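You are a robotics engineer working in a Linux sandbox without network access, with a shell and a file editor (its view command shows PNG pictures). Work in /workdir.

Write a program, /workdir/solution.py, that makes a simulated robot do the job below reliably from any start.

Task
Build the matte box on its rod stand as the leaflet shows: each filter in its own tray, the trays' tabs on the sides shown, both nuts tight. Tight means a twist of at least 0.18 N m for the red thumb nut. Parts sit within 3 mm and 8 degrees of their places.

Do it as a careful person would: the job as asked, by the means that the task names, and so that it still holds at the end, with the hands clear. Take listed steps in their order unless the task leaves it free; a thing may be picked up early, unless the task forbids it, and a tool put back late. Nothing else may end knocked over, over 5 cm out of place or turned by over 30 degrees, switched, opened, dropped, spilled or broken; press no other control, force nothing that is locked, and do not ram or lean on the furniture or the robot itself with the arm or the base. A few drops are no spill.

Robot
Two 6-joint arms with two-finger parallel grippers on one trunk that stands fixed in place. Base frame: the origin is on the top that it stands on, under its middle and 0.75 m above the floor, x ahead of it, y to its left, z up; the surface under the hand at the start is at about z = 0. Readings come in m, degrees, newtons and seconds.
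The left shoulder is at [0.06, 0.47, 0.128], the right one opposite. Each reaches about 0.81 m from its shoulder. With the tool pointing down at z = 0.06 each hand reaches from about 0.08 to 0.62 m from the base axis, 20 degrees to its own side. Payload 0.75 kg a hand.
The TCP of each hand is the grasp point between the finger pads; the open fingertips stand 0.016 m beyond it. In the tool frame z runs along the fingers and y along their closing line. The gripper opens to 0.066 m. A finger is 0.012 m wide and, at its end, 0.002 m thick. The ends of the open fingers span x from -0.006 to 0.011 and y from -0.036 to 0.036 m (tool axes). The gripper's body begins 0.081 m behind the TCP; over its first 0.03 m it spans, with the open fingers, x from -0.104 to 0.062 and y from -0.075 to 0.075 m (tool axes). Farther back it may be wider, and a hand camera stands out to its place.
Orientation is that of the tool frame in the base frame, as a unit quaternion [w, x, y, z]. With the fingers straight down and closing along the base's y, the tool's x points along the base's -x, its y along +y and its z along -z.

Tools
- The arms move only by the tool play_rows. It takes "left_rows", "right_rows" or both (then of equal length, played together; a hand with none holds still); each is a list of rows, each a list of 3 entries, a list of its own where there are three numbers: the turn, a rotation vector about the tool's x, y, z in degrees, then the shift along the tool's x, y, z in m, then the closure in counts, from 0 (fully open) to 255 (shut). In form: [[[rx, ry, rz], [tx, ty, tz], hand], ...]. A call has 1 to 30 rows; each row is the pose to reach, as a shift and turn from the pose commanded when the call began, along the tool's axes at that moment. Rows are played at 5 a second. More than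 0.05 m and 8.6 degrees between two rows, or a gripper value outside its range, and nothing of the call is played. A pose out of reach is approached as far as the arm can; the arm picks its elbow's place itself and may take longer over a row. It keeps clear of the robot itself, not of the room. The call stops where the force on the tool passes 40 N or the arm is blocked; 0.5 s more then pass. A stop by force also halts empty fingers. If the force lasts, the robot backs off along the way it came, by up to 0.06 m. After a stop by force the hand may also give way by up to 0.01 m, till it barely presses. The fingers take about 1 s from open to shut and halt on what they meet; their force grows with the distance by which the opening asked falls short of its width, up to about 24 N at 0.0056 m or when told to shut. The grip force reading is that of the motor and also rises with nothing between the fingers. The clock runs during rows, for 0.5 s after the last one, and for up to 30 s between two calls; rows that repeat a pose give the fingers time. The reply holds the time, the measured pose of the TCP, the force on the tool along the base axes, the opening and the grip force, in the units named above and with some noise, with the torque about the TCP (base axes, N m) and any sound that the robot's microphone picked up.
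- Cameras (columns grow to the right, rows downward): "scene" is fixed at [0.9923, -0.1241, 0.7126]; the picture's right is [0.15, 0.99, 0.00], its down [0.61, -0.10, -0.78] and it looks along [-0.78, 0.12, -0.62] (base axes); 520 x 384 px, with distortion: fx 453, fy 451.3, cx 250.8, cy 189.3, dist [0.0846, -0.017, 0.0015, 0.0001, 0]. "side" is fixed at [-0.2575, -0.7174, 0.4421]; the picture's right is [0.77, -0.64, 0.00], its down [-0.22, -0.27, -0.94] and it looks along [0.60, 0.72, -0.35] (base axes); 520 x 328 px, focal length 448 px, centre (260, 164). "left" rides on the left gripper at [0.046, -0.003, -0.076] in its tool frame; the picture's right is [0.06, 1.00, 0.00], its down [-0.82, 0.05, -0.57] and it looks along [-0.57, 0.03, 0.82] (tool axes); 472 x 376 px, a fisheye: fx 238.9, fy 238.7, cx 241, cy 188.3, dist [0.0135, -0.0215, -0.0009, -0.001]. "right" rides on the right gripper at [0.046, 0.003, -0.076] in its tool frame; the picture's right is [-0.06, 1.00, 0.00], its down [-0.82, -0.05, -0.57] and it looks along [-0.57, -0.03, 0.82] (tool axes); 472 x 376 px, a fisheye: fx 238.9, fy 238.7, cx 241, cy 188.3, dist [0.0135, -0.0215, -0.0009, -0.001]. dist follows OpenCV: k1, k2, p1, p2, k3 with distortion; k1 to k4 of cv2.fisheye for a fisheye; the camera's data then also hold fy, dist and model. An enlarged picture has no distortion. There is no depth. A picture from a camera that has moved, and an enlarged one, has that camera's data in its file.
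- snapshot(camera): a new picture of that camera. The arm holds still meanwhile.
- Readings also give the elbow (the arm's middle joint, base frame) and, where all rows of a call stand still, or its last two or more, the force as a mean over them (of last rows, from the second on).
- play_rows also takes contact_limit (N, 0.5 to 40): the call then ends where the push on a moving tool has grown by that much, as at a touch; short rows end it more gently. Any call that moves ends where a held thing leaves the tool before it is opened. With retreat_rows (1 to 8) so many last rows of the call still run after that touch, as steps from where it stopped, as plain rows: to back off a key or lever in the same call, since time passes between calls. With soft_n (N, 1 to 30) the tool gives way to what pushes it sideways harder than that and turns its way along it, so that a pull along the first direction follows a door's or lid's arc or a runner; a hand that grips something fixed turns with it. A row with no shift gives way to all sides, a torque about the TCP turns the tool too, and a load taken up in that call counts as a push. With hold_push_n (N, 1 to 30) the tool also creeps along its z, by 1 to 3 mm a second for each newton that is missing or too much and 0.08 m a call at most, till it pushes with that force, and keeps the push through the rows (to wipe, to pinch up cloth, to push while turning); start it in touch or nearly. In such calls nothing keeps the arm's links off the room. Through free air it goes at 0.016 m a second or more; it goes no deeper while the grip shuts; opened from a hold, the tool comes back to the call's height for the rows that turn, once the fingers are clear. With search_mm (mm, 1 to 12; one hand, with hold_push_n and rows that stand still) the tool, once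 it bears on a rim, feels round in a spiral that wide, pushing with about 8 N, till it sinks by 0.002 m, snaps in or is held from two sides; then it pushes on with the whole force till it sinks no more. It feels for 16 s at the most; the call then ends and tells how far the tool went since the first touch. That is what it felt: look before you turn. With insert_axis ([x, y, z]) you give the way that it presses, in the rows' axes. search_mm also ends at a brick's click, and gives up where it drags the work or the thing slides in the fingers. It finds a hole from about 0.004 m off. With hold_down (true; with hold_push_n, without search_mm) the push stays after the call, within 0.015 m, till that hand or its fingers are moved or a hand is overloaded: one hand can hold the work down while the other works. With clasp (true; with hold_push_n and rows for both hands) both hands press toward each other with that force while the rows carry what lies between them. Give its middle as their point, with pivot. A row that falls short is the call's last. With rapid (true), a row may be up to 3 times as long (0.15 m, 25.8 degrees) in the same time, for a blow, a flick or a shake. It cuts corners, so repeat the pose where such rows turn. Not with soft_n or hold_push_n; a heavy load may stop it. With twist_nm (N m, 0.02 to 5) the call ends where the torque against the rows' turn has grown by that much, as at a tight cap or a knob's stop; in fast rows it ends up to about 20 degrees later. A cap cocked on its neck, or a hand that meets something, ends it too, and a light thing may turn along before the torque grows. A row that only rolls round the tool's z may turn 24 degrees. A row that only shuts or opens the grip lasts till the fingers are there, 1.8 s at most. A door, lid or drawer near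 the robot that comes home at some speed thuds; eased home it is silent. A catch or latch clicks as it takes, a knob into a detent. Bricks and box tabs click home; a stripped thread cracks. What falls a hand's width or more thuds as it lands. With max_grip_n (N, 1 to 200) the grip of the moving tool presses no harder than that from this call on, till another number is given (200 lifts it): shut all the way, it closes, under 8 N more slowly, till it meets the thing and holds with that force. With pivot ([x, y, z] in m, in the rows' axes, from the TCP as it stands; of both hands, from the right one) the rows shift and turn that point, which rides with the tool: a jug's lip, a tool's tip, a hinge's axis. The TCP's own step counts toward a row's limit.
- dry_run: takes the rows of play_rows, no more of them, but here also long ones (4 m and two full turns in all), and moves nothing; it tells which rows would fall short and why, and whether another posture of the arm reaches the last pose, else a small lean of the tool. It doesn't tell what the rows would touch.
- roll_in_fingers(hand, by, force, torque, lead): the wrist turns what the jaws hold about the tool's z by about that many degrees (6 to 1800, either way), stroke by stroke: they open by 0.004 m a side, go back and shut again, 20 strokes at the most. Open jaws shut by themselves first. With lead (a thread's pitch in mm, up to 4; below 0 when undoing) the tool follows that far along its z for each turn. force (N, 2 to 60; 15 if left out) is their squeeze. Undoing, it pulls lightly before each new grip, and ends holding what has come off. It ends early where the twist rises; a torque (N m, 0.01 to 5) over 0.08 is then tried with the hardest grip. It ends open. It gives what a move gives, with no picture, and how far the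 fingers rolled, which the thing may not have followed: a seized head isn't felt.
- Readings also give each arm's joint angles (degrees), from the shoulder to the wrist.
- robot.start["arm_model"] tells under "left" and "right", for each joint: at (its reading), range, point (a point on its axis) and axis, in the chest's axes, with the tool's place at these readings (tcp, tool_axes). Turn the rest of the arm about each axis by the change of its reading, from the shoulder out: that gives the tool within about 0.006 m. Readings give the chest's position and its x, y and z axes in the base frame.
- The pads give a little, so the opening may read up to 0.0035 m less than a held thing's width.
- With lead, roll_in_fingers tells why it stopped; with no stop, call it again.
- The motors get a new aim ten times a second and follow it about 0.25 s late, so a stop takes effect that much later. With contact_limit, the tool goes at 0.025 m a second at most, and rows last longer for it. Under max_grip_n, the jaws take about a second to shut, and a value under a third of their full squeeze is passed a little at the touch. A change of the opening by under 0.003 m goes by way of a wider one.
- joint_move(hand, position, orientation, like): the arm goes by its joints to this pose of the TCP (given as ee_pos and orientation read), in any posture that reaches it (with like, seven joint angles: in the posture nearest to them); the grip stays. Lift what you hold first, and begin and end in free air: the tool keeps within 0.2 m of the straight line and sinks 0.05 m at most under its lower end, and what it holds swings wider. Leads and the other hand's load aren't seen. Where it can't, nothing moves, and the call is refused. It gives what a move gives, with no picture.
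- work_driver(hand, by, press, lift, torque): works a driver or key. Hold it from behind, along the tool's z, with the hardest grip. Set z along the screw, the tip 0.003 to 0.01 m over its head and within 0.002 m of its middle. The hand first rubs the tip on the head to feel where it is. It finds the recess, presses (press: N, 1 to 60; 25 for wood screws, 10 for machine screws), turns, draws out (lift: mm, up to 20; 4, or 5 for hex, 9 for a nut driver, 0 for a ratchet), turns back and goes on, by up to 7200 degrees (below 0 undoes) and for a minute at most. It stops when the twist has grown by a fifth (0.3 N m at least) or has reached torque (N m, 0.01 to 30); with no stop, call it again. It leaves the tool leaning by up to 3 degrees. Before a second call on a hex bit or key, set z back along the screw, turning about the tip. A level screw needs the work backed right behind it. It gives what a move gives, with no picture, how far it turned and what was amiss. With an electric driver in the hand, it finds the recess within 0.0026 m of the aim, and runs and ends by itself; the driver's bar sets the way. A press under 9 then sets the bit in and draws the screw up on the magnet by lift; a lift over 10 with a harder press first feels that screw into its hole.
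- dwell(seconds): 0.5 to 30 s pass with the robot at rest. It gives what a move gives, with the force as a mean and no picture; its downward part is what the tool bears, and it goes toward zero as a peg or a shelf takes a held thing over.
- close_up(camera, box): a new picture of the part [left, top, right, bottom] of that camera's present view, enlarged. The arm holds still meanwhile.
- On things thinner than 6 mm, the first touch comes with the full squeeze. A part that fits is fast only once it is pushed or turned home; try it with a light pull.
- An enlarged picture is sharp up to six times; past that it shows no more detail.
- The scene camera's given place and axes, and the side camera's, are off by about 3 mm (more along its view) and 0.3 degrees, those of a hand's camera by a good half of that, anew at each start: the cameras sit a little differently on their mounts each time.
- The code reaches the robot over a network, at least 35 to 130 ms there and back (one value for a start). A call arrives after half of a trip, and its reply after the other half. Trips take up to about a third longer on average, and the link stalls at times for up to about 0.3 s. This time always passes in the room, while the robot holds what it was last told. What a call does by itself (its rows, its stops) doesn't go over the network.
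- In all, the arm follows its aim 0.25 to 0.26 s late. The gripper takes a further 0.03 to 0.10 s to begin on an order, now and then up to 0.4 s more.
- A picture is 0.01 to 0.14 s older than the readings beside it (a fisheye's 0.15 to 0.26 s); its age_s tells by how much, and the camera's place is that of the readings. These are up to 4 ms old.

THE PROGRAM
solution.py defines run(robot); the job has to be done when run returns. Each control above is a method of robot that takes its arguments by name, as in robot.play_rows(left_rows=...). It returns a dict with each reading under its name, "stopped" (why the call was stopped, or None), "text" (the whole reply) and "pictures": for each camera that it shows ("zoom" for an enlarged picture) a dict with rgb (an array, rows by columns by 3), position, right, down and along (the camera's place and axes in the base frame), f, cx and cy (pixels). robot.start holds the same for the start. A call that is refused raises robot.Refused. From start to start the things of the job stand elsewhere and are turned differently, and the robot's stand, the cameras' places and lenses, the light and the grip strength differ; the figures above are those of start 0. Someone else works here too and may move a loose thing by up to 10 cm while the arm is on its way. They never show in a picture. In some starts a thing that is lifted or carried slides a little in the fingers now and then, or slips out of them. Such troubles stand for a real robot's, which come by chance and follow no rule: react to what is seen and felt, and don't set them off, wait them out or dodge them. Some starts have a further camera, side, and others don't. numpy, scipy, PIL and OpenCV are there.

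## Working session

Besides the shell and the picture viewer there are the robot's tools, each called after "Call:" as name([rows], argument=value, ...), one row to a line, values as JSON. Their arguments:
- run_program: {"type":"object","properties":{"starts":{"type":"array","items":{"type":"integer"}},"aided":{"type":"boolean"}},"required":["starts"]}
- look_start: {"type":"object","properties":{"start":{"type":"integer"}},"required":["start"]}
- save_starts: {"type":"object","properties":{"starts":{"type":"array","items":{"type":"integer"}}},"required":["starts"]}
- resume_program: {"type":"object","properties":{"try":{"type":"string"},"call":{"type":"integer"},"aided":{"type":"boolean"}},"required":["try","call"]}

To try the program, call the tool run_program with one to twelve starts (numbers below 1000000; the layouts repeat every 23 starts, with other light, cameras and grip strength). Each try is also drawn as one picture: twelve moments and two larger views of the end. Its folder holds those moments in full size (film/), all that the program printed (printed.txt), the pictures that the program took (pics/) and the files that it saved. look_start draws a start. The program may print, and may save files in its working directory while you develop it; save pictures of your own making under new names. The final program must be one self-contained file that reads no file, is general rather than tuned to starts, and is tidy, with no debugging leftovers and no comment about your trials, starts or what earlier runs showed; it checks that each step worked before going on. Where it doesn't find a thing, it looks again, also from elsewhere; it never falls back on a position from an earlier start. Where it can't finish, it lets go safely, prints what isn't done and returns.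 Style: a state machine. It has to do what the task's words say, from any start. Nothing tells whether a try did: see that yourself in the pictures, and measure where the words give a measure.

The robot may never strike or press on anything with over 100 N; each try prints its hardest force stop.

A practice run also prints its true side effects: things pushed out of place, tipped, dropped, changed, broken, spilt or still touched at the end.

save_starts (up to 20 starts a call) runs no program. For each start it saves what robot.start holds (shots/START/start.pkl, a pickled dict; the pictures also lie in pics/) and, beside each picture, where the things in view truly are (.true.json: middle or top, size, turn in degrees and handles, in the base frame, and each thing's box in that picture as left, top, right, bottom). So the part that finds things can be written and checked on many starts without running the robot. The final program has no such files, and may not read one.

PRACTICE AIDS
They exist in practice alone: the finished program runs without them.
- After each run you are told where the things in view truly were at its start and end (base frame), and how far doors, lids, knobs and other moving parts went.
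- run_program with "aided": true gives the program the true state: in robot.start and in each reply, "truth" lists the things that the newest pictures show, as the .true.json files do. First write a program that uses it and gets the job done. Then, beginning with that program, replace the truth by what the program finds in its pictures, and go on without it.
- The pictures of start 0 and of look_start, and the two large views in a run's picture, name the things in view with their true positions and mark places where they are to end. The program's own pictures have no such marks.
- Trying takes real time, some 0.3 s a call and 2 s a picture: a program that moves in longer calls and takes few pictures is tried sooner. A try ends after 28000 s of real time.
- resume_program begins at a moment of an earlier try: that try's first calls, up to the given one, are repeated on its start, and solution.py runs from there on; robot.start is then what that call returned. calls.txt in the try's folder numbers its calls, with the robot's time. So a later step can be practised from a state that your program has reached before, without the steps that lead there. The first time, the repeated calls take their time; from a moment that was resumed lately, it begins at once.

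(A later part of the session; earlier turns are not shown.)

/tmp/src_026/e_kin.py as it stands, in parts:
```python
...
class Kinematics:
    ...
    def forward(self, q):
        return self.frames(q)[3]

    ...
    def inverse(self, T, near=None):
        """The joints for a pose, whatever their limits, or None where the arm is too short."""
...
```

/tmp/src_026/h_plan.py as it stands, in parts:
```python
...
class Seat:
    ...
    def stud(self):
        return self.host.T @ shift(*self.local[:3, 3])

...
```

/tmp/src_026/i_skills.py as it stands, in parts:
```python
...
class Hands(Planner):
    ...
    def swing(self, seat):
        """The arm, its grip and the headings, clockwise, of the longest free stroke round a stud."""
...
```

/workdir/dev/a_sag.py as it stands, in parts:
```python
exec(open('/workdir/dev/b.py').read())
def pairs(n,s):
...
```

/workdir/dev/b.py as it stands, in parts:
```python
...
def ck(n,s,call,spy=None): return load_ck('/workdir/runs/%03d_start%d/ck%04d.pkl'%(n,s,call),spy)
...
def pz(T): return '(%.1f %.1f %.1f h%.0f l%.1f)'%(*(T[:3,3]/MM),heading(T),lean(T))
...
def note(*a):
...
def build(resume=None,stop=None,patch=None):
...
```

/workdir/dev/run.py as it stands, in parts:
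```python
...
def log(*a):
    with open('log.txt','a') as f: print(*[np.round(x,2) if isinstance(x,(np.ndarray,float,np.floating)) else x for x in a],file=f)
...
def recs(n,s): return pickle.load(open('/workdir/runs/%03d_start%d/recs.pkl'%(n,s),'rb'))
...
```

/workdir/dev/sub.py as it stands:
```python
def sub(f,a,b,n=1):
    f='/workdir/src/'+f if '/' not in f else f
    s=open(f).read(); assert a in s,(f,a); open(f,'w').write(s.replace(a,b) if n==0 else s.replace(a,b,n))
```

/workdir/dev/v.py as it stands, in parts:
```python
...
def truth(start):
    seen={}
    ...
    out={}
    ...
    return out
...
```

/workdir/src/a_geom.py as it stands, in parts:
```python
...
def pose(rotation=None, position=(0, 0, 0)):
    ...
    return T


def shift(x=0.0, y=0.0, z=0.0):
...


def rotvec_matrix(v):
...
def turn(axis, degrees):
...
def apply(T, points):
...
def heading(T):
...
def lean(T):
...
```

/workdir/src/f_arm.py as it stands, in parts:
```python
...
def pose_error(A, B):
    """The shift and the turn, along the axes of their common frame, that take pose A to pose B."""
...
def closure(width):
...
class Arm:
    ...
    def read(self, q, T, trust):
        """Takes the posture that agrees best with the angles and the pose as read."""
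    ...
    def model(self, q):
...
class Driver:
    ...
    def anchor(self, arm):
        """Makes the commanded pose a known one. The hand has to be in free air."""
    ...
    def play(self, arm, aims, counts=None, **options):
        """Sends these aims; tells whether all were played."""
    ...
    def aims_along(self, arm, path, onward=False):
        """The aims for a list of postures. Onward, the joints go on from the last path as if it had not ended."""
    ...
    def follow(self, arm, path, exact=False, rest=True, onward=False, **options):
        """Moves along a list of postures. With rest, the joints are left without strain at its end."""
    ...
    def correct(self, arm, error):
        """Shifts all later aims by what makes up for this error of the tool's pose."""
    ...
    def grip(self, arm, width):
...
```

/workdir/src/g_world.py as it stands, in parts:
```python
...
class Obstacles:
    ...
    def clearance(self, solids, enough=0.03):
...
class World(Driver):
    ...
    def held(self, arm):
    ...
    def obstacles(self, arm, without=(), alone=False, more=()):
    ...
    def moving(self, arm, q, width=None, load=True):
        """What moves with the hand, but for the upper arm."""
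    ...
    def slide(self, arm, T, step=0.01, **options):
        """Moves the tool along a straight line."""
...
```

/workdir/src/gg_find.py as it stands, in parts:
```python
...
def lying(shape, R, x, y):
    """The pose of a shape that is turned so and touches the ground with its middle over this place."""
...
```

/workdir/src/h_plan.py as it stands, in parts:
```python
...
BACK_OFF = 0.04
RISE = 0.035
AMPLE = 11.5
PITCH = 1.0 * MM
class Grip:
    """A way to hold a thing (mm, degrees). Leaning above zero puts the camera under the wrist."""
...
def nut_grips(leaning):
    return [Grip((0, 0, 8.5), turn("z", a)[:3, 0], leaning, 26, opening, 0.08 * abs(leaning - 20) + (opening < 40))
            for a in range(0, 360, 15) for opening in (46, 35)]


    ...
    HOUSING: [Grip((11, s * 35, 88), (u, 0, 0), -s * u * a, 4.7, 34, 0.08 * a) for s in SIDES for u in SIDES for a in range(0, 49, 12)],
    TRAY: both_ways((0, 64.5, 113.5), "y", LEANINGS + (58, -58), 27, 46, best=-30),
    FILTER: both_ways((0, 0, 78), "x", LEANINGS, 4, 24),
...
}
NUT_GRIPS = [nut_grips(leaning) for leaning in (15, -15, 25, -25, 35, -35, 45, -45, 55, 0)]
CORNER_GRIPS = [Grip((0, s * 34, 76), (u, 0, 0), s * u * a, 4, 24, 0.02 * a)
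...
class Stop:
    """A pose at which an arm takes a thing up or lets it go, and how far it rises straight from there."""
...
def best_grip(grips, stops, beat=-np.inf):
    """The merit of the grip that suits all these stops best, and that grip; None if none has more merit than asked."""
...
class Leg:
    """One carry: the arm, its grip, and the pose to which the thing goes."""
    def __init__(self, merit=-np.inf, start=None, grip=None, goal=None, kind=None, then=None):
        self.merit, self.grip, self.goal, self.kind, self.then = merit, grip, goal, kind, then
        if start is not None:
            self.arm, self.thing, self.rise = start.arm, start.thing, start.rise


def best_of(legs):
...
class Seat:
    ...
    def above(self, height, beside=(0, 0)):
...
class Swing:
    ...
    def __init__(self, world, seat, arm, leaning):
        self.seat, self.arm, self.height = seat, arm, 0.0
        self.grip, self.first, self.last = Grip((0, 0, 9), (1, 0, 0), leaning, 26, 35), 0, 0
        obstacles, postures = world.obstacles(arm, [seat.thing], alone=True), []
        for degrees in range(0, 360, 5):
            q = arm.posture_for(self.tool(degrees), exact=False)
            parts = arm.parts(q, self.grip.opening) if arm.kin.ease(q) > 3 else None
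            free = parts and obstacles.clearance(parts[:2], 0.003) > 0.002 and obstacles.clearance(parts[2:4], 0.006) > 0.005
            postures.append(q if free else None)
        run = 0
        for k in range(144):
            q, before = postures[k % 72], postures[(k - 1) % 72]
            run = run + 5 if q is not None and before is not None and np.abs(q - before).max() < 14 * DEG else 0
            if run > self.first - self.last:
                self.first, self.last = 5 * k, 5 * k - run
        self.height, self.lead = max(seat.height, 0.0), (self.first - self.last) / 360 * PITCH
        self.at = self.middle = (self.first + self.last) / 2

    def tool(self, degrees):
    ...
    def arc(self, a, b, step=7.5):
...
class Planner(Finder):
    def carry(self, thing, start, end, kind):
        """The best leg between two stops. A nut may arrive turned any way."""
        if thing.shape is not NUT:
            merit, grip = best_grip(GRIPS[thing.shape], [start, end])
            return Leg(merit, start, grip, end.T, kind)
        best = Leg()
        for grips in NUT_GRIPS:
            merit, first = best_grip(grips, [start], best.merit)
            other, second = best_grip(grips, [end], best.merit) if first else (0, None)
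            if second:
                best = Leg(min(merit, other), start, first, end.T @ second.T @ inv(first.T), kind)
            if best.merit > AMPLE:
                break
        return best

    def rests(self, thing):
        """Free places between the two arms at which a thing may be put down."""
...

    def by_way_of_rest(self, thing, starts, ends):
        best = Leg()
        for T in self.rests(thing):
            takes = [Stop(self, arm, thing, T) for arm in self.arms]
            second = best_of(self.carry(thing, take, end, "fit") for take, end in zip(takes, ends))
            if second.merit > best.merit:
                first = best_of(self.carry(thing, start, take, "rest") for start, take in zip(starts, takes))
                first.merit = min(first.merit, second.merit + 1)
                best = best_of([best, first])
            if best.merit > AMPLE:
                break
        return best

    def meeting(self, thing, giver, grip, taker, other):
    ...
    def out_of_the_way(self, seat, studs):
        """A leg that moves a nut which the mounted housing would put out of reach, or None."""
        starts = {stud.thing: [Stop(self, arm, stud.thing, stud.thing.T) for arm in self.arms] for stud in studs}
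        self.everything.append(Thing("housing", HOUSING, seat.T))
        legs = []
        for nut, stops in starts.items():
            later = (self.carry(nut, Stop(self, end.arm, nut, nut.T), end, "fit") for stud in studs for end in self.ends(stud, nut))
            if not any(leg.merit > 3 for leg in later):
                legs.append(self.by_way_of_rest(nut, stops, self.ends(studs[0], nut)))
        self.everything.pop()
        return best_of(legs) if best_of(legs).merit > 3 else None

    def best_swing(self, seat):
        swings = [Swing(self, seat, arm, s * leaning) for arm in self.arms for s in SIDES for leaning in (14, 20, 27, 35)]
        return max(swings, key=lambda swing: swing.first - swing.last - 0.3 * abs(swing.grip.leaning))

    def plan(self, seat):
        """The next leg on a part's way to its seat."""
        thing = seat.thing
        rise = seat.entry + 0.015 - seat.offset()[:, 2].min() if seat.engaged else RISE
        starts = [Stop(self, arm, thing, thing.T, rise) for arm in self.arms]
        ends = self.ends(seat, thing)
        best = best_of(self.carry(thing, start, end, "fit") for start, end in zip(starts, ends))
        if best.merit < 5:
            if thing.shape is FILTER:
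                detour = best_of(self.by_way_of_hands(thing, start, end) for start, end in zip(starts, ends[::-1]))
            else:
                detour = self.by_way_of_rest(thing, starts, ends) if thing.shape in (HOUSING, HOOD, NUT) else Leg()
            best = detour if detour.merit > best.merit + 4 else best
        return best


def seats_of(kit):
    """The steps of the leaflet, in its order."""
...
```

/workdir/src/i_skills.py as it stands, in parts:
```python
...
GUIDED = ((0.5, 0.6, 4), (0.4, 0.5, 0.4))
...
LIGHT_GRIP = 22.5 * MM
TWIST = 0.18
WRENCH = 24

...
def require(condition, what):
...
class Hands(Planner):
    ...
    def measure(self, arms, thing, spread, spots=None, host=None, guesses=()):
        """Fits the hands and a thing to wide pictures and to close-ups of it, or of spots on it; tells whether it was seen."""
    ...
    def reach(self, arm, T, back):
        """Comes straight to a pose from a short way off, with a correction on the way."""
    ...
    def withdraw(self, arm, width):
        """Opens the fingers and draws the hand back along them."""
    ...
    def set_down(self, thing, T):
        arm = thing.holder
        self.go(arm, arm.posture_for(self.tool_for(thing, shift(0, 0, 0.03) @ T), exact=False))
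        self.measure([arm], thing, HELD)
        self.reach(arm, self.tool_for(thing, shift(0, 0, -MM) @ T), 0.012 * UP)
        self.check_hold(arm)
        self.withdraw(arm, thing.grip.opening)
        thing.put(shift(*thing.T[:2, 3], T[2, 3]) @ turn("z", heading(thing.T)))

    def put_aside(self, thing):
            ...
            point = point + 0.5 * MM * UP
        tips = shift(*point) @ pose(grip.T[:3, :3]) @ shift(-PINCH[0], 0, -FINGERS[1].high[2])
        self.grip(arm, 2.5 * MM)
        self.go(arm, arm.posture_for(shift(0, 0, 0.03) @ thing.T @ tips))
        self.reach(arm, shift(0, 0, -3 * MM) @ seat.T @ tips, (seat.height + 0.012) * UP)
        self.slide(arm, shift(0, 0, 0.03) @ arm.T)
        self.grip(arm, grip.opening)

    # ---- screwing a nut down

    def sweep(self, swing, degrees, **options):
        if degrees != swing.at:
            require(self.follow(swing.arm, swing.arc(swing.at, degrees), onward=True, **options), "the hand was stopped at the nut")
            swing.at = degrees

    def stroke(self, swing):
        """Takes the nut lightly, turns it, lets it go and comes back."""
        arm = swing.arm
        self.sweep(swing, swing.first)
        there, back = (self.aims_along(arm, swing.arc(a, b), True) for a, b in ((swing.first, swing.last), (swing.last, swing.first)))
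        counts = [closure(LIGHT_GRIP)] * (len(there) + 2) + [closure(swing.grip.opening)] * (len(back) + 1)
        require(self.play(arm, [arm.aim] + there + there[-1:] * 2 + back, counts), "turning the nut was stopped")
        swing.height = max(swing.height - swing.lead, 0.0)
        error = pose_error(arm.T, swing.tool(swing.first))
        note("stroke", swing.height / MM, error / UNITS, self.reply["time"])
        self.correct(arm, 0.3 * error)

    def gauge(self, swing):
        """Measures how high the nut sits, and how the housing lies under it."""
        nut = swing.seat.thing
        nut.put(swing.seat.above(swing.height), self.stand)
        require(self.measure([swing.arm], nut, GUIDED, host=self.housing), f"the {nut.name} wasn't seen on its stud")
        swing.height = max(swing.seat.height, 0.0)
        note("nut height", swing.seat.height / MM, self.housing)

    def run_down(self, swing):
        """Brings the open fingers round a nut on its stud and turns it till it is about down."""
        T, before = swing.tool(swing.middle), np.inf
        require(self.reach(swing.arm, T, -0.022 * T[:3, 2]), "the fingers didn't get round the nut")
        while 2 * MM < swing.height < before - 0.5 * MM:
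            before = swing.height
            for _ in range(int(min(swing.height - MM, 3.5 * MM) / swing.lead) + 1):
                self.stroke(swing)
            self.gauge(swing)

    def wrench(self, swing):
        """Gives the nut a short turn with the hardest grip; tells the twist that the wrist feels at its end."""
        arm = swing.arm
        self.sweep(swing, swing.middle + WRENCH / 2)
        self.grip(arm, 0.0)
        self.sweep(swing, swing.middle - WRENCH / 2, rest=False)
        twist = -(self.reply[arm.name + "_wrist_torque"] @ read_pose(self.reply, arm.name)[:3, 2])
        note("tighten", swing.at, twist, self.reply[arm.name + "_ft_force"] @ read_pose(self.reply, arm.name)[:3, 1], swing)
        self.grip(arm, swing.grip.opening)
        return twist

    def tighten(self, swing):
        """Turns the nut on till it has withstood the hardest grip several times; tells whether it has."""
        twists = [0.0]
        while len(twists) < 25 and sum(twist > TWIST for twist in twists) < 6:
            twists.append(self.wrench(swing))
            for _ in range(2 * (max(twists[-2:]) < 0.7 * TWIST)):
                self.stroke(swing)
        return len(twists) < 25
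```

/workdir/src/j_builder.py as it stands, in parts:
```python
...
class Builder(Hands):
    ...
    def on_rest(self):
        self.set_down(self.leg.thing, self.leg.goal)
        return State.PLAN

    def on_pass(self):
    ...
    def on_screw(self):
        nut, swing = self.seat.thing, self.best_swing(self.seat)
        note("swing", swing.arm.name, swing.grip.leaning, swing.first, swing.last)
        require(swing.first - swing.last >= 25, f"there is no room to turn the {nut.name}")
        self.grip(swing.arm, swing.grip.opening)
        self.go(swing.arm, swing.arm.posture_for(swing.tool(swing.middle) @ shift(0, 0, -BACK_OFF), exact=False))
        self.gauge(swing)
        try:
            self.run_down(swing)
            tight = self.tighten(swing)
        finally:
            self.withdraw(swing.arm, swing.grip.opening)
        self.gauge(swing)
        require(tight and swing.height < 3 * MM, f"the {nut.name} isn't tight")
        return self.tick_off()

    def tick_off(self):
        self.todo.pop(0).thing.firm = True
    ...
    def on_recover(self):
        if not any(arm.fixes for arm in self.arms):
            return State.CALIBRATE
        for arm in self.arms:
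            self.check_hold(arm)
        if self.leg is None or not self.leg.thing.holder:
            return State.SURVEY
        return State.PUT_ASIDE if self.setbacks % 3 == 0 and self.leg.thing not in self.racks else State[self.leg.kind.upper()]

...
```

```bash
cd /workdir; cat dev/sub.py; cat > /tmp/e1.py <<'E'
exec(open('/workdir/dev/sub.py').read())
H='/workdir/src/h_plan.py'; I='/workdir/src/i_skills.py'; J='/workdir/src/j_builder.py'
sub(H,'''leaning, 26, opening, 0.08 * abs(leaning - 20) + (opening < 40))''','''leaning, 26, opening, min(0.08 * abs(leaning - 20), 5) + (opening < 40))''')
sub(H,'(0, 64.5, 113.5)','(0, 64.5, 115)')
sub(H,'''(15, -15, 25, -25, 35, -35, 45, -45, 55, 0)]''','''(15, -15, 25, -25, 35, -35, 45, -45, 55, 0, 70, -70, 90, -90, 110, -110, 138, -138)]''')
sub(H,'''        if start is not None:
            self.arm, self.thing, self.rise = start.arm, start.thing, start.rise
''','''        self.arm, self.thing, self.rise = (start.arm, start.thing, start.rise) if start else (None, None, 0.0)
''')
sub(H,'''        self.height, self.lead = max(seat.height, 0.0), (self.first - self.last) / 360 * PITCH
        self.at = self.middle = (self.first + self.last) / 2
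''','''        self.height, self.span = max(seat.height, 0.0), self.first - self.last
        self.at = self.middle = (self.first + self.last) / 2
''')
sub(H,'''key=lambda swing: swing.first - swing.last - 0.3''','''key=lambda swing: swing.span - 0.3''')
sub(H,'''            merit, first = best_grip(grips, [start], best.merit)
            other, second = best_grip(grips, [end], best.merit) if first else (0, None)
''','''            firsts, seconds = ([grip for grip in grips if (stop.T @ grip.T)[2, 2] < -0.5] for stop in (start, end))
            merit, first = best_grip(firsts, [start], best.merit) if seconds else (0, None)
            other, second = best_grip(seconds, [end], best.merit) if first else (0, None)
''')
sub(H,'''    def by_way_of_rest(self, thing, starts, ends):
        best = Leg()
        for T in self.rests(thing):
            takes = [Stop(self, arm, thing, T) for arm in self.arms]
            second = best_of(self.carry(thing, take, end, "fit") for take, end in zip(takes, ends))
            if second.merit > best.merit:
                first = best_of(self.carry(thing, start, take, "rest") for start, take in zip(starts, takes))
                first.merit = min(first.merit, second.merit + 1)
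                best = best_of([best, first])
            if best.merit > AMPLE:
                break
        return best
''','''    def stops(self, thing, T, rise=RISE):
        return [Stop(self, arm, thing, T, rise) for arm in self.arms]

    def two_legs(self, thing, starts, ways, ample):
        """The first of two legs. Each way is a pose to put the thing down at, and the stops to get to from there."""
        best = Leg()
        for T, ends in ways:
            takes = self.stops(thing, T)
            second = best_of(self.carry(thing, take, end, "fit") for take, end in zip(takes, ends))
            if second.merit > best.merit:
                first = best_of(self.carry(thing, start, take, "rest") for start, take in zip(starts, takes))
                first.merit = min(first.merit, second.merit + 1)
                best = best_of([best, first])
            if best.merit > ample:
                break
        return best

    def by_way_of_rest(self, thing, starts, ends):
        return self.two_legs(thing, starts, ((T, ends) for T in self.rests(thing)), AMPLE)

    def by_way_of_side(self, nut, starts):
        """A leg that lays a nut on its side so that the next one can stand it up."""
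        ways = ((lying(NUT, turn("z", degrees) @ turn("y", 90), *T[:2, 3]), self.stops(nut, T))
                for T in self.rests(nut) for degrees in range(0, 360, 45))
        return self.two_legs(nut, starts, ways, 7)
''')
sub(H,'''{stud.thing: [Stop(self, arm, stud.thing, stud.thing.T) for arm in self.arms] for stud in studs}''','''{stud.thing: self.stops(stud.thing, stud.thing.T) for stud in studs}''')
sub(H,'''        starts = [Stop(self, arm, thing, thing.T, rise) for arm in self.arms]
        ends = self.ends(seat, thing)
''','''        starts, ends = self.stops(thing, thing.T, rise), self.ends(seat, thing)
''')
sub(H,'''            best = detour if detour.merit > best.merit + 4 else best
        return best
''','''            best = detour if detour.merit > best.merit + 4 else best
        if best.merit < 3 and thing.shape is NUT and lean(thing.T) > 30:
            best = best_of([best, self.by_way_of_side(thing, starts)])
        return best
''')
sub(I,'''        thing.put(shift(*thing.T[:2, 3], T[2, 3]) @ turn("z", heading(thing.T)))
''','''        thing.put(T)
''')
s=open(I).read()
s=s[:s.index('    # ---- screwing a nut down')]+'''    # ---- screwing a nut down

    def gauge(self, swing):
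        """Measures how high the nut sits, and how the housing lies under it."""
        nut = swing.seat.thing
        nut.put(swing.seat.above(swing.height), self.stand)
        require(self.measure([swing.arm], nut, GUIDED, host=self.housing), f"the {nut.name} wasn't seen on its stud")
        swing.height = max(swing.seat.height, 0.0)
        note("nut height", swing.seat.height / MM, self.housing)

    def enclose(self, swing):
        """Brings the open fingers round the nut."""
        T, swing.at = swing.tool(swing.middle), swing.middle
        self.slide(swing.arm, T @ shift(0, 0, -BACK_OFF))
        require(self.reach(swing.arm, T, -0.022 * T[:3, 2]), "the fingers didn't get round the nut")

    def wind_back(self, swing, span):
        """Turns the open hand to where a stroke of this span begins; gives the headings of its two ends."""
        first = swing.middle + span / 2
        if first != swing.at:
            require(self.follow(swing.arm, swing.arc(swing.at, first), onward=True), "the hand was stopped at the nut")
            swing.at = first
        return first, first - span

    def stroke(self, swing, width, span):
        """Shuts the fingers to this width, turns the nut, lets it go and comes back."""
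        arm, (first, last) = swing.arm, self.wind_back(swing, span)
        there, back = (self.aims_along(arm, swing.arc(a, b), True) for a, b in ((first, last), (last, first)))
        counts = [closure(width)] * (len(there) + 2) + [closure(swing.grip.opening)] * (len(back) + 1)
        require(self.play(arm, [arm.aim] + there + there[-1:] * 2 + back, counts), "turning the nut was stopped")
        swing.height = max(swing.height - span / 360 * PITCH, 0.0)
        error = pose_error(arm.T, swing.tool(first))
        note("stroke", swing.height / MM, error / UNITS, self.reply["time"])
        self.correct(arm, 0.3 * error)

    def run_down(self, swing):
        """Turns the nut with a light grip till it is about down, with a look half way."""
        for height in (3.2 * MM, 0.6 * MM):
            if swing.height > height + 0.7 * MM:
                while swing.height > height:
                    self.stroke(swing, LIGHT_GRIP, swing.span)
                self.gauge(swing)

    def withstands(self, swing, span):
        """Turns the nut with the hardest grip and leaves it; tells whether the wrist felt the twist that is asked."""
        arm, ends = swing.arm, self.wind_back(swing, span)
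        self.grip(arm, 0.0)
        self.follow(arm, swing.arc(*ends, 3), onward=True, rest=False, twist_nm=TWIST)
        felt = "torque" in (self.reply["stopped"] or "")
        note("proof", felt, self.reply["stopped"])
        self.withdraw(arm, swing.grip.opening)
        self.anchor(arm)
        return felt

    def tighten(self, swing):
        """Turns the nut on till the hardest grip slips round it; tells whether it has withstood the twist that is asked."""
        span, proofs = min(swing.span, WRENCH), 0
        for attempt in range(6):
            if attempt:
                self.enclose(swing)
            for _ in range(4):
                self.stroke(swing, 0.0, span)
            proofs += self.withstands(swing, span)
            if proofs == 2:
                break
        return proofs > 0
'''
s=s.replace('WRENCH = 24','WRENCH = 40').replace('TWIST = 0.18','TWIST = 0.19')
open(I,'w').write(s)
sub(J,'''        require(swing.first - swing.last >= 25, f"there is no room to turn the {nut.name}")''','''        require(swing.span >= 25, f"there is no room to turn the {nut.name}")''')
sub(J,'''        try:
            self.run_down(swing)
            tight = self.tighten(swing)
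        finally:
            self.withdraw(swing.arm, swing.grip.opening)
        self.gauge(swing)
        require(tight and swing.height < 3 * MM, f"the {nut.name} isn't tight")
        return self.tick_off()
''','''        try:
            self.enclose(swing)
            self.run_down(swing)
            tight = self.tighten(swing)
        except Setback:
            self.withdraw(swing.arm, swing.grip.opening)
            raise
        self.gauge(swing)
        require(swing.height < 3 * MM, f"the {nut.name} isn't down")
        if not tight:
            print(f"The {nut.name} is as tight as the fingers get it, but the wrist didn't feel {TWIST} N m.")
        return self.tick_off()
''')
sub(J,'''        self.set_down(self.leg.thing, self.leg.goal)
''','''        self.set_down(self.leg.thing, self.leg.goal)
        self.inspected.discard(self.leg.thing)
''')
sub(J,'''        if self.leg is None or not self.leg.thing.holder:
''','''        if not any(self.held(arm) for arm in self.arms):
''')
E
python3 /tmp/e1.py; cat > dev/t1.py <<'E'
exec(open('/workdir/dev/b.py').read())
w=ck(31,11,314); W=w
seat=w.seat; nut=seat.thing
def show(tag):
  for k in range(4):
    t0=time.time(); l=w.plan(seat)
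    print(tag,l.kind,l.arm and l.arm.name,l.grip and l.grip.leaning,'%.1f'%l.merit,l.goal is not None and pz(l.goal),'%.0fs'%(time.time()-t0))
    if l.kind!='rest': break
    nut.put(l.goal)
show('as is')
nut.put(lying(NUT,turn('y',180),-0.2,-0.1)); show('inverted')
nut.put(lying(NUT,turn('z',90)@turn('y',90),-0.05,0.1)); show('side')
E
python3 dev/t1.py
cat > dev/t2.py <<'E'
exec(open('/workdir/dev/sim.py').read())
for n in range(23):
    t=truth(n); b=np.array(t['matte box kit board']['centre'])
    print(n,(b[:2]*1000).astype(int),' '.join('%s(%d,%d y%d t%d)'%(k.split()[-1][:4],*((np.array(t[k]['centre'])-b)[:2]*1000),t[k]['yaw'],t[k]['tilt']) for k in ('filter housing','lens hood','top flag','red thumb nut','red thumb nut2') if k in t))
E
python3 dev/t2.py
```

```text
def sub(f,a,b,n=1):
    f='/workdir/src/'+f if '/' not in f else f
    s=open(f).read(); assert a in s,(f,a); open(f,'w').write(s.replace(a,b) if n==0 else s.replace(a,b,n))
as is rest right -70 10.0 (-231.0 -40.0 13.1 h-165 l90.0) 10s
as is rest right 55 10.5 (-198.0 20.0 0.0 h60 l0.0) 5s
as is fit right 35 12.9 (-138.0 45.0 53.0 h0 l0.0) 1s
inverted None None None -inf False 13s
side None None None -inf False 14s
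0 [405 -70] hous(78,349 y-92 t0) hood(-249,-269 y-105 t0) flag(9,-272 y-90 t0) nut(-236,37 y107 t0) nut2(-20,-21 y-67 t0)
1 [405 -70] hous(25,361 y137 t7) hood(-222,-238 y167 t0) flag(34,-334 y72 t22) nut(-25,-32 y-100 t0) nut2(-22,51 y-116 t0)
2 [ 455 -120] hous(1,391 y-81 t6) hood(-300,-152 y-126 t5) flag(-89,-260 y-48 t27) nut(-219,-257 y-173 t0) nut2(-16,11 y33 t0)
3 [355 -20] hous(74,300 y-80 t0) hood(-281,-218 y33 t9) flag(-9,-371 y-114 t36) nut(-193,-2 y-130 t0) nut2(-138,-153 y95 t0)
4 [ 455 -120] hous(3,316 y72 t0) hood(-270,-229 y-116 t7) flag(10,-272 y-90 t0) nut(-193,114 y-18 t0) nut2(-28,49 y-71 t0)
5 [355 -70] hous(26,322 y124 t0) hood(-213,-276 y-104 t0) flag(10,-272 y-90 t0) nut(-4,-21 y-146 t0) nut2(31,108 y134 t0)
6 [405 -70] hous(40,340 y-13 t0) hood(-204,-248 y109 t0) flag(-8,-204 y-175 t26) nut(-276,-97 y12 t0) nut2(-117,-145 y142 t0)
7 [355 -20] hous(-16,205 y0 t0) hood(-194,-226 y48 t0) flag(-36,-273 y-4 t2) nut(-25,33 y-67 t0) nut2(22,-165 y-165 t0)
8 [ 455 -120] hous(32,293 y108 t0) hood(-240,-279 y53 t0) flag(2,-355 y-89 t36) nut(-272,-157 y-50 t19) nut2(-205,-140 y-171 t0)
9 [ 455 -120] hous(28,333 y-29 t0) hood(-227,-174 y87 t0) flag(-184,-325 y-70 t34) nut(8,-180 y-116 t0) nut2(33,153 y165 t0)
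10 [405 -70] hous(-27,337 y-83 t0) hood(-195,-226 y-112 t0) flag(16,-370 y-30 t33) nut(-207,60 y-109 t0) nut2(-13,-9 y39 t0)
11 [405 -70] hous(26,302 y-170 t0) hood(-233,-247 y40 t0) flag(56,-359 y-74 t36) nut(-270,-32 y78 t90) nut2(-51,-183 y34 t0)
12 [355 -70] hous(92,305 y-62 t0) hood(-62,-184 y92 t0) flag(-130,-327 y88 t23) nut(-254,-99 y121 t0) nut2(-26,3 y42 t0)
13 [405 -70] hous(17,317 y73 t0) hood(-249,-243 y-158 t0) flag(-30,-352 y23 t24) nut(-17,199 y-16 t0) nut2(21,145 y160 t0)
14 [ 455 -120] hous(26,370 y-157 t7) hood(-180,-306 y109 t0) flag(10,-272 y-90 t0) nut(-278,-123 y-88 t90) nut2(-124,-146 y18 t0)
15 [405 -70] hous(85,338 y-178 t0) hood(-238,-257 y10 t0) flag(-34,-247 y-12 t24) nut(-174,-145 y-109 t0) nut2(-164,-215 y83 t0)
16 [455 -70] hous(17,346 y-131 t0) hood(-191,-293 y-156 t0) flag(46,-338 y156 t26) nut(-37,238 y-166 t0) nut2(-4,-16 y113 t0)
17 [405 -70] hous(-18,344 y-17 t0) hood(-130,-281 y-2 t0) flag(9,-272 y-90 t0) nut(-276,-192 y149 t0) nut2(-198,-59 y119 t0)
18 [405 -70] hous(74,342 y-99 t0) hood(-220,-169 y3 t0) flag(9,-272 y-90 t0) nut(-35,207 y97 t0) nut2(33,-115 y19 t0)
19 [405 -70] hous(5,338 y119 t10) hood(-279,-166 y-53 t9) flag(4,-356 y63 t24) nut(-203,66 y24 t0) nut2(-119,-278 y8 t0)
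20 [355 -70] hous(74,320 y144 t0) hood(-229,-242 y-94 t0) flag(51,-324 y111 t7) nut(1,128 y-12 t0) nut2(23,-91 y143 t0)
21 [405 -70] hous(47,317 y62 t0) hood(-232,-216 y-7 t0) flag(-22,-335 y33 t25) nut(-2,30 y-30 t0) nut2(19,-81 y34 t0)
22 [355 -70] hous(124,304 y166 t0) hood(-114,-317 y0 t0) flag(10,-272 y-90 t0) nut(-249,-251 y-68 t0) nut2(-90,350 y23 t45)
```

```bash
cd /workdir; python3 - <<'E'
exec(open('/workdir/dev/sub.py').read())
sub('h_plan.py','''    return [Grip((0, 0, 8.5), turn("z", a)[:3, 0], leaning, 26, opening, min(0.08 * abs(leaning - 20), 5) + (opening < 40))
            for a in range(0, 360, 15) for opening in (46, 35)]''','''    point, cost = (0, 0, 8.5 if abs(leaning) < 120 else 5.5), min(0.08 * abs(leaning - 20), 5)
    return [Grip(point, turn("z", a)[:3, 0], leaning, 26, opening, cost + (opening < 40)) for a in range(0, 360, 15) for opening in (46, 35)]''')
E
cat > dev/t1.py <<'E'
exec(open('/workdir/dev/b.py').read())
w=ck(31,11,314); W=w
seat=w.seat; nut=seat.thing
def show(tag):
  for k in range(4):
    t0=time.time(); l=w.plan(seat)
    print(tag,l.kind,l.arm and l.arm.name,l.grip and l.grip.leaning,'%.1f'%l.merit,l.goal is not None and pz(l.goal),'%.0fs'%(time.time()-t0))
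    if l.kind!='rest': break
    nut.put(l.goal)
nut.put(lying(NUT,turn('y',180),-0.03,-0.12)); show('inverted')
nut.put(lying(NUT,turn('y',180),-0.23,-0.03)); show('inverted')
nut.put(lying(NUT,turn('z',90)@turn('y',90),-0.02,0.05)); show('side')
E
python3 dev/t1.py
cat > solution.py <<'E'
exec(open('/workdir/dev/b.py').read())
_run_down=Hands.run_down
def run_down(w,sw):
    if not EXTRA.get('control'):
        EXTRA['control']=True
        global TWIST
        keep_=TWIST
        for TWIST in (0.05,0.10):
            fired=w.withstands(sw,40); log('CONTROL loose nut',TWIST,fired); w.enclose(sw)
            if not fired: break
        TWIST=keep_
    _run_down(w,sw)
Hands.run_down=run_down
def patch(w):
    w.PATIENCE=5
run=build(patch=patch)
E
python3 -c "exec(open('/workdir/solution.py').read())"
```

```text
inverted rest right -138 7.7 (-205.0 -100.0 13.1 h-105 l90.0) 12s
inverted fit right 45 10.6 (-138.0 45.0 53.0 h-150 l0.0) 0s
inverted rest right -138 7.7 (-205.0 -100.0 13.1 h-165 l90.0) 13s
inverted fit right 45 10.6 (-138.0 45.0 53.0 h150 l0.0) 0s
side rest left 70 7.7 (-62.9 135.1 13.1 h60 l90.0) 9s
side fit left 45 13.0 (-138.0 45.0 53.0 h-15 l0.0) 0s
```

Call:
run_program(starts=[57,49,65,55], aided=true)

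```text
start 57: the program ran to its end; ended at 1602 s after 709 calls; force stops 0; side effects: none; picture: runs/032_start57/film.png
truly, at the start (base frame, m): filter housing middle [0.432, 0.232, 0.064], turned -170.0 degrees; blue filter tray middle [0.256, 0.08, 0.076], turned -90.0 degrees; yellow filter tray middle [0.234, 0.138, 0.076], turned 90.0 degrees; grey square filter middle [0.245, 0.242, 0.061], turned -90.0 degrees; orange square filter middle [0.245, 0.192, 0.061], turned -90.0 degrees; lens hood middle [0.172, -0.317, 0.072], turned 40.0 degrees; top flag middle [0.462, -0.429, 0.009], turned -74.0 degrees; red thumb nut middle [0.135, -0.103, 0.013], turned 78.0 degrees; red thumb nut middle [0.354, -0.253, 0.018], turned 34.0 degrees; rod stand middle [0.295, -0.075, 0.042], turned -90.0 degrees; matte box kit board middle [0.405, -0.07, 0.024], turned -90.0 degrees; matte box leaflet middle [0.566, -0.07, 0.144], turned -90.0 degrees
truly, at the end (base frame, m): filter housing middle [0.296, -0.056, 0.104], turned -90.0 degrees; blue filter tray middle [0.307, -0.075, 0.122], turned -90.0 degrees; yellow filter tray middle [0.285, -0.089, 0.122], turned 90.0 degrees; grey square filter middle [0.295, -0.075, 0.113], turned 90.0 degrees; orange square filter middle [0.296, -0.088, 0.113], turned 90.0 degrees; lens hood middle [0.296, -0.13, 0.118], turned -90.0 degrees; top flag middle [0.296, -0.171, 0.185], turned -90.0 degrees; red thumb nut middle [0.267, -0.025, 0.064], turned -116.0 degrees; red thumb nut middle [0.323, -0.025, 0.064], turned -158.0 degrees
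The matte box is built.

start 49: the program ran to its end; ended at 1457 s after 626 calls; force stops 0; side effects: none; picture: runs/032_start49/film.png
truly, at the start (base frame, m): filter housing middle [0.429, 0.28, 0.064], turned -80.0 degrees; blue filter tray middle [0.206, 0.13, 0.076], turned -90.0 degrees; yellow filter tray middle [0.184, 0.188, 0.076], turned 90.0 degrees; grey square filter middle [0.195, 0.292, 0.061], turned -90.0 degrees; orange square filter middle [0.195, 0.242, 0.061], turned -90.0 degrees; lens hood middle [0.074, -0.238, 0.067], turned 33.0 degrees; top flag middle [0.346, -0.391, 0.009], turned -114.0 degrees; red thumb nut middle [0.161, -0.023, 0.018], turned -130.0 degrees; red thumb nut middle [0.216, -0.173, 0.018], turned 95.0 degrees; matte box leaflet middle [0.516, -0.02, 0.144], turned -90.0 degrees; matte box kit board middle [0.355, -0.02, 0.024], turned -90.0 degrees; rod stand middle [0.245, -0.025, 0.042], turned -90.0 degrees
truly, at the end (base frame, m): filter housing middle [0.244, -0.008, 0.104], turned -90.0 degrees; blue filter tray middle [0.255, -0.027, 0.122], turned -90.0 degrees; yellow filter tray middle [0.234, -0.041, 0.122], turned 90.0 degrees; grey square filter middle [0.244, -0.028, 0.113], turned -90.0 degrees; orange square filter middle [0.073, 0.135, 0.018], turned -14.0 degrees; lens hood middle [0.073, -0.238, 0.067], turned 33.0 degrees; top flag middle [0.346, -0.391, 0.009], turned -114.0 degrees; red thumb nut middle [0.217, 0.025, 0.064], turned -97.0 degrees; red thumb nut middle [0.273, 0.025, 0.064], turned 177.0 degrees
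Stopped: no grip suits the orange filter. Not done: orange filter, hood, flag.

start 65: the program ran to its end; ended at 1675 s after 767 calls; force stops 0; side effects: none; picture: runs/032_start65/film.png
truly, at the start (base frame, m): filter housing middle [0.411, 0.268, 0.065], turned 119.0 degrees; blue filter tray middle [0.256, 0.08, 0.076], turned -90.0 degrees; yellow filter tray middle [0.234, 0.138, 0.076], turned 90.0 degrees; grey square filter middle [0.245, 0.242, 0.061], turned -90.0 degrees; orange square filter middle [0.245, 0.192, 0.061], turned -90.0 degrees; lens hood middle [0.126, -0.237, 0.07], turned -53.0 degrees; top flag middle [0.411, -0.426, 0.022], turned 63.0 degrees; red thumb nut middle [0.286, -0.349, 0.018], turned 8.0 degrees; red thumb nut middle [0.202, -0.004, 0.018], turned 24.0 degrees; rod stand middle [0.295, -0.075, 0.042], turned -90.0 degrees; matte box kit board middle [0.405, -0.07, 0.024], turned -90.0 degrees; matte box leaflet middle [0.566, -0.07, 0.144], turned -90.0 degrees
truly, at the end (base frame, m): filter housing middle [0.295, -0.057, 0.104], turned -90.0 degrees; blue filter tray middle [0.307, -0.076, 0.122], turned -90.0 degrees; yellow filter tray middle [0.285, -0.09, 0.122], turned 90.0 degrees; grey square filter middle [0.296, -0.076, 0.113], turned -90.0 degrees; orange square filter middle [0.295, -0.09, 0.113], turned 90.0 degrees; lens hood middle [0.295, -0.131, 0.118], turned -90.0 degrees; top flag middle [0.295, -0.172, 0.185], turned -90.0 degrees; red thumb nut middle [0.267, -0.025, 0.064], turned 17.0 degrees; red thumb nut middle [0.323, -0.025, 0.064], turned 4.0 degrees
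The matte box is built.

start 55: the program ran to its end; ended at 1790 s after 792 calls; force stops 0; side effects: none; picture: runs/032_start55/film.png
truly, at the start (base frame, m): filter housing middle [0.484, 0.214, 0.064], turned -29.0 degrees; blue filter tray middle [0.306, 0.03, 0.076], turned -90.0 degrees; yellow filter tray middle [0.284, 0.088, 0.076], turned 90.0 degrees; grey square filter middle [0.295, 0.192, 0.061], turned -90.0 degrees; orange square filter middle [0.295, 0.142, 0.061], turned -90.0 degrees; lens hood middle [0.228, -0.294, 0.072], turned 87.0 degrees; top flag middle [0.271, -0.445, 0.012], turned -70.0 degrees; red thumb nut middle [0.489, 0.033, 0.018], turned 165.0 degrees; red thumb nut middle [0.463, -0.3, 0.018], turned -116.0 degrees; rod stand middle [0.345, -0.125, 0.042], turned -90.0 degrees; matte box kit board middle [0.455, -0.12, 0.024], turned -90.0 degrees; matte box leaflet middle [0.616, -0.12, 0.144], turned -90.0 degrees
truly, at the end (base frame, m): filter housing middle [0.345, -0.106, 0.104], turned -90.0 degrees; blue filter tray middle [0.357, -0.125, 0.122], turned -90.0 degrees; yellow filter tray middle [0.334, -0.139, 0.122], turned 90.0 degrees; grey square filter middle [0.346, -0.124, 0.113], turned 90.0 degrees; orange square filter middle [0.346, -0.138, 0.113], turned 90.0 degrees; lens hood middle [0.346, -0.18, 0.118], turned -90.0 degrees; top flag middle [0.346, -0.221, 0.185], turned -90.0 degrees; red thumb nut middle [0.317, -0.075, 0.064], turned 126.0 degrees; red thumb nut middle [0.373, -0.075, 0.064], turned -11.0 degrees
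The matte box is built.
```

```bash
cd /workdir; for s in 57 49 65 55; do echo "-- $s"; grep -E "SETBACK|Trace|Error|END|SOUND|CONTROL|STOPPED" runs/032_start$s/log.txt | grep -v "torque grew" | cut -c1-170; grep -E "proof" runs/032_start$s/log.txt | awk '{printf "%s ", $3}'; grep -E "^== FIT|pecked" runs/032_start$s/log.txt | awk '/^==/{printf " %s:",$3} /pecked/{printf "x"}'; echo; grep -m1 gripped runs/032_start$s/log.txt; done; awk '/== TAKE orange/{f=1} f' runs/032_start49/log.txt | head -32 | cut -c1-220
```

```text
-- 57
CONTROL loose nut 0.05 False
END real 2740 s, robot 1602 s, calls 709
False True True True True  housing:xx first:x second:xxxx blue:x grey:x yellow:xx orange:xx hood:xxx flag:x
   gripped #35 4.3 23.2 [ 0.59 -0.44  0.68 -0.16 -0.09  0.08]
-- 49
   SETBACK #139 FIT the housing didn't enter its guides
CONTROL loose nut 0.05 False
   # 618 play_rows STOPPED stopped in row 25 (left hand): the held thing left the tool; the commanded pose is now the measured one
   SETBACK #618 PASS the orange filter slipped out of the fingers
   SETBACK #624 PLAN no grip suits the orange filter
   SETBACK #624 PLAN no grip suits the orange filter
   SETBACK #624 PLAN no grip suits the orange filter
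   SETBACK #624 PLAN no grip suits the orange filter
   SETBACK #624 PLAN no grip suits the orange filter
END real 2440 s, robot 1456 s, calls 626
False True True True True  housing:xxxxxxxxx housing:x first:x second:xxx blue:xxxxx grey:x yellow:x
   gripped #35 25.1 24.3 [-1.86  0.44  0.17 -0.15  0.25  0.08]
-- 65
CONTROL loose nut 0.05 False
END real 2913 s, robot 1675 s, calls 767
False False True True True True  housing:xxx first:xxx second:xx blue:x grey:x yellow:x orange:x hood:xxxxxx flag:xxxxxxxx
   gripped #42 4.3 24.6 [-0.33 -0.5   0.43  0.33  0.22  0.03]
-- 55
CONTROL loose nut 0.05 False
END real 3062 s, robot 1790 s, calls 792
False True True True True  housing:x first:x second:xxxxxxxx blue:xx grey:x yellow:x orange:x hood:x flag:xxxxxxxxx
   gripped #35 4.3 29.2 [ 0.8  -0.09  0.26 -0.05  0.18  0.02]
== TAKE orange filter #606 t 1405 real 2384 cpu 245
   measure orange filter #611 pics 196-197 l0.75/355 merit 0.85>0.86 moved [-0.1 -0.2  0.  -0.1  0.2  0.1] sd 1.20 0.81  TRUE-BELIEF [ 0.1  0.1 -0. ] yaw -90.0 tilt 0
   reach #615 [ 0.98 -1.    1.48 -0.36 -0.07  0.14] [ 0.11 -0.21  0.05  0.08 -0.13 -0.22]
   gripped #616 3.0 23.9 [ 0.01 -0.07 -0.1   0.13 -0.14 -0.25]
== PASS orange filter #617 t 1432 real 2412 cpu 247
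   # 618 play_rows STOPPED stopped in row 25 (left hand): the held thing left the tool; the commanded pose is now the measured one
   SETBACK #618 PASS the orange filter slipped out of the fingers
== RECOVER orange filter #618 t 1438 real 2420 cpu 247
== SURVEY orange filter #618 t 1438 real 2420 cpu 247
   scan #622 left pic 198 (0.74, 445)
   scan #624 left pic 199 (0.71, 326)
   found orange filter 0.91 (-246.7 191.9 14.0 h-123 l95.5) TRUE-BELIEF [-0.7 -1.2 -2.2] yaw -14.0 tilt 78
== PLAN orange filter #624 t 1445 real 2431 cpu 250
   SETBACK #624 PLAN no grip suits the orange filter
== RECOVER orange filter #624 t 1445 real 2431 cpu 250
== SURVEY orange filter #624 t 1445 real 2431 cpu 250
== PLAN orange filter #624 t 1445 real 2431 cpu 250
   SETBACK #624 PLAN no grip suits the orange filter
== RECOVER orange filter #624 t 1445 real 2432 cpu 250
== SURVEY orange filter #624 t 1445 real 2432 cpu 250
== PLAN orange filter #624 t 1445 real 2432 cpu 250
   SETBACK #624 PLAN no grip suits the orange filter
== RECOVER orange filter #624 t 1445 real 2432 cpu 250
== SURVEY orange filter #624 t 1445 real 2432 cpu 250
== PLAN orange filter #624 t 1445 real 2432 cpu 250
   SETBACK #624 PLAN no grip suits the orange filter
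== RECOVER orange filter #624 t 1445 real 2432 cpu 250
== SURVEY orange filter #624 t 1445 real 2432 cpu 250
== PLAN orange filter #624 t 1445 real 2432 cpu 250
   SETBACK #624 PLAN no grip suits the orange filter
== FINISH orange filter #624 t 1445 real 2432 cpu 251
END real 2440 s, robot 1456 s, calls 626
```

View /workdir/runs/032_start49/film.png

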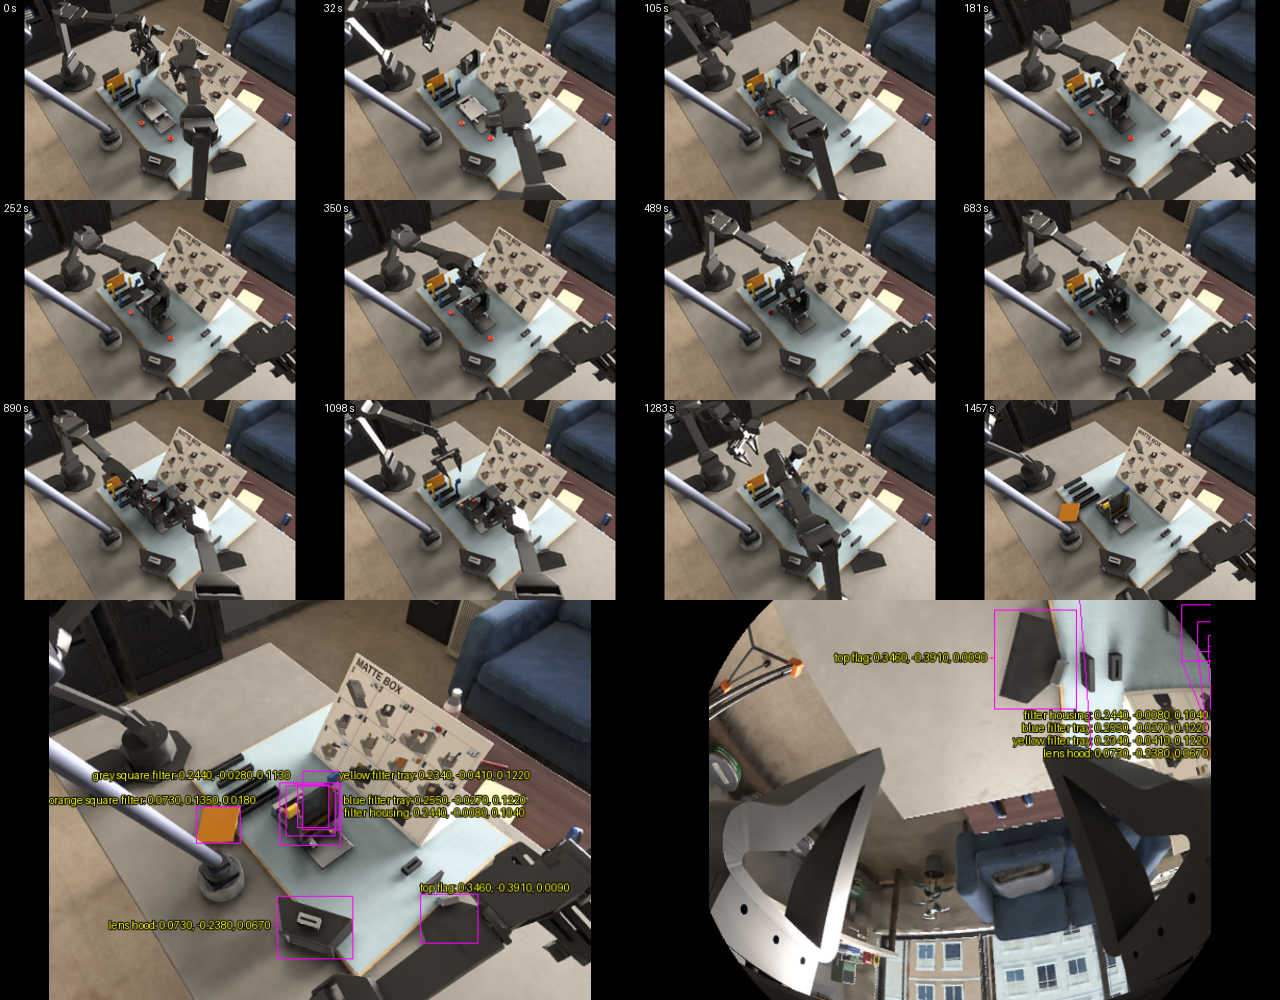

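```bash
cd /workdir; cat > dev/t1.py <<'E'
exec(open('/workdir/dev/b.py').read())
r=recs(32,49); w=ck(32,49,617); W=w
name,kw,rep=r['calls'][617]
print(name,{k:(len(v) if isinstance(v,list) else v) for k,v in kw.items()}); print(rep['text'][:900])
arm=w.left; th=w.orange; print('grip',th.grip.leaning,pz(th.T),'goal',pz(w.leg.goal))
T0=arm.kin.forward(arm.aim)
obs=w.obstacles(arm)
for i,row in enumerate(kw['left_rows']):
    T=T0@pose(rotvec_matrix(np.array(row[0])*DEG),row[1]); q=arm.kin.inverse(T); q=q+arm.sag(q)
    P=arm.model(q)@th.link.T
    if i%3==0 or i>20: print(i+1,pz(P),'mid',np.round(apply(P,th.shape.middle)*1000),'clear %.0f'%(obs.clearance(w.moving(arm,q),0.08)/MM))
E
python3 dev/t1.py; tail -14 runs/032_start49/calls.txt | cut -c1-150
```

```text
play_rows {'left_rows': 30}
time: 1437.6
left_ee_pos: [0.1155, 0.1637, 0.2528]
left_orientation: [0.089, 0.575, 0.779, -0.234]
left_ft_force: [-0.1, 1.5, -1.7]
left_wrist_torque: [-0.07, -0.01, -0.06]
left_width: 0.0
left_grip_force: 18.7
left_joint angles: [69.0, -24.8, 0.0, 114.4, 18.3, 67.5, -7.5]
left_elbow: [0.0339, 0.537, 0.425]
right_ee_pos: [0.2469, -0.1016, 0.2124]
right_orientation: [-0.258, 0.679, -0.65, -0.225]
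right_ft_force: [0.2, 0.3, 1.2]
right_wrist_torque: [-0.06, 0.04, 0.01]
right_width: 0.0661
right_grip_force: 0.0
right_joint angles: [53.0, -9.6, 0.0, 112.8, 30.2, 46.3, -54.7]
right_elbow: [0.0651, -0.4629, 0.4341]
left joints allow a turn about the tool's z of: [160.0, -180.0]
chest position: [-0.0, -0.0001, 0.128]
chest axes: [[1.0, 0.0, 0.0], [0.0, 1.0, 0.0], [0.0, 0.0, 1.0]]
stopped in row 25 (left hand): the held thing left the tool; the commanded pose is now the measured one
grip 60 (-160.5 262.3 35.5 h-90 l0.5) goal (-120.0 0.0 170.0 h180 l0.0)
1 (-162.0 248.6 72.2 h-91 l1.5) mid [-162.  250.  122.] clear 51
4 (-162.3 245.9 167.9 h-91 l1.8) mid [-163.  247.  218.] clear 80
7 (-165.2 269.2 217.9 h-91 l3.7) mid [-162.  268.  268.] clear 80
10 (-185.6 278.7 180.5 h-101 l21.0) mid [-174.  265.  227.] clear 80
13 (-213.3 279.6 151.1 h-116 l36.4) mid [-195.  256.  191.] clear 75
16 (-238.4 266.0 135.8 h-134 l44.5) mid [-219.  237.  171.] clear 76
19 (-254.6 237.4 133.2 h-153 l44.7) mid [-237.  207.  169.] clear 65
22 (-256.2 196.5 143.7 h-168 l37.6) mid [-241.  170.  183.] clear 66
23 (-254.1 185.4 144.1 h-171 l34.9) mid [-240.  160.  185.] clear 65
24 (-248.1 169.6 152.0 h-175 l30.7) mid [-235.  147.  195.] clear 61
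25 (-239.5 153.8 161.4 h-177 l26.1) mid [-228.  135.  206.] clear 58
26 (-228.2 138.6 172.2 h-179 l21.2) mid [-219.  123.  219.] clear 56
27 (-214.1 124.3 184.5 h180 l16.0) mid [-206.  113.  233.] clear 63
28 (-197.3 111.4 198.0 h179 l10.7) mid [-192.  104.  247.] clear 56
29 (-177.9 100.5 212.7 h180 l5.2) mid [-175.   97.  262.] clear 55
30 (-155.9 92.0 228.2 h-180 l0.3) mid [-156.   92.  278.] clear 75
613 1424.8 s play_rows
614 1426.1 s play_rows
615 1428.3 s play_rows
616 1429.9 s play_rows
617 1431.8 s play_rows
618 1437.6 s play_rows
619 1440.0 s play_rows
620 1440.8 s joint_move
621 1442.8 s play_rows
622 1442.8 s snapshot
623 1445.1 s play_rows
624 1445.1 s snapshot
625 1451.9 s play_rows
626 1456.5 s play_rows
```

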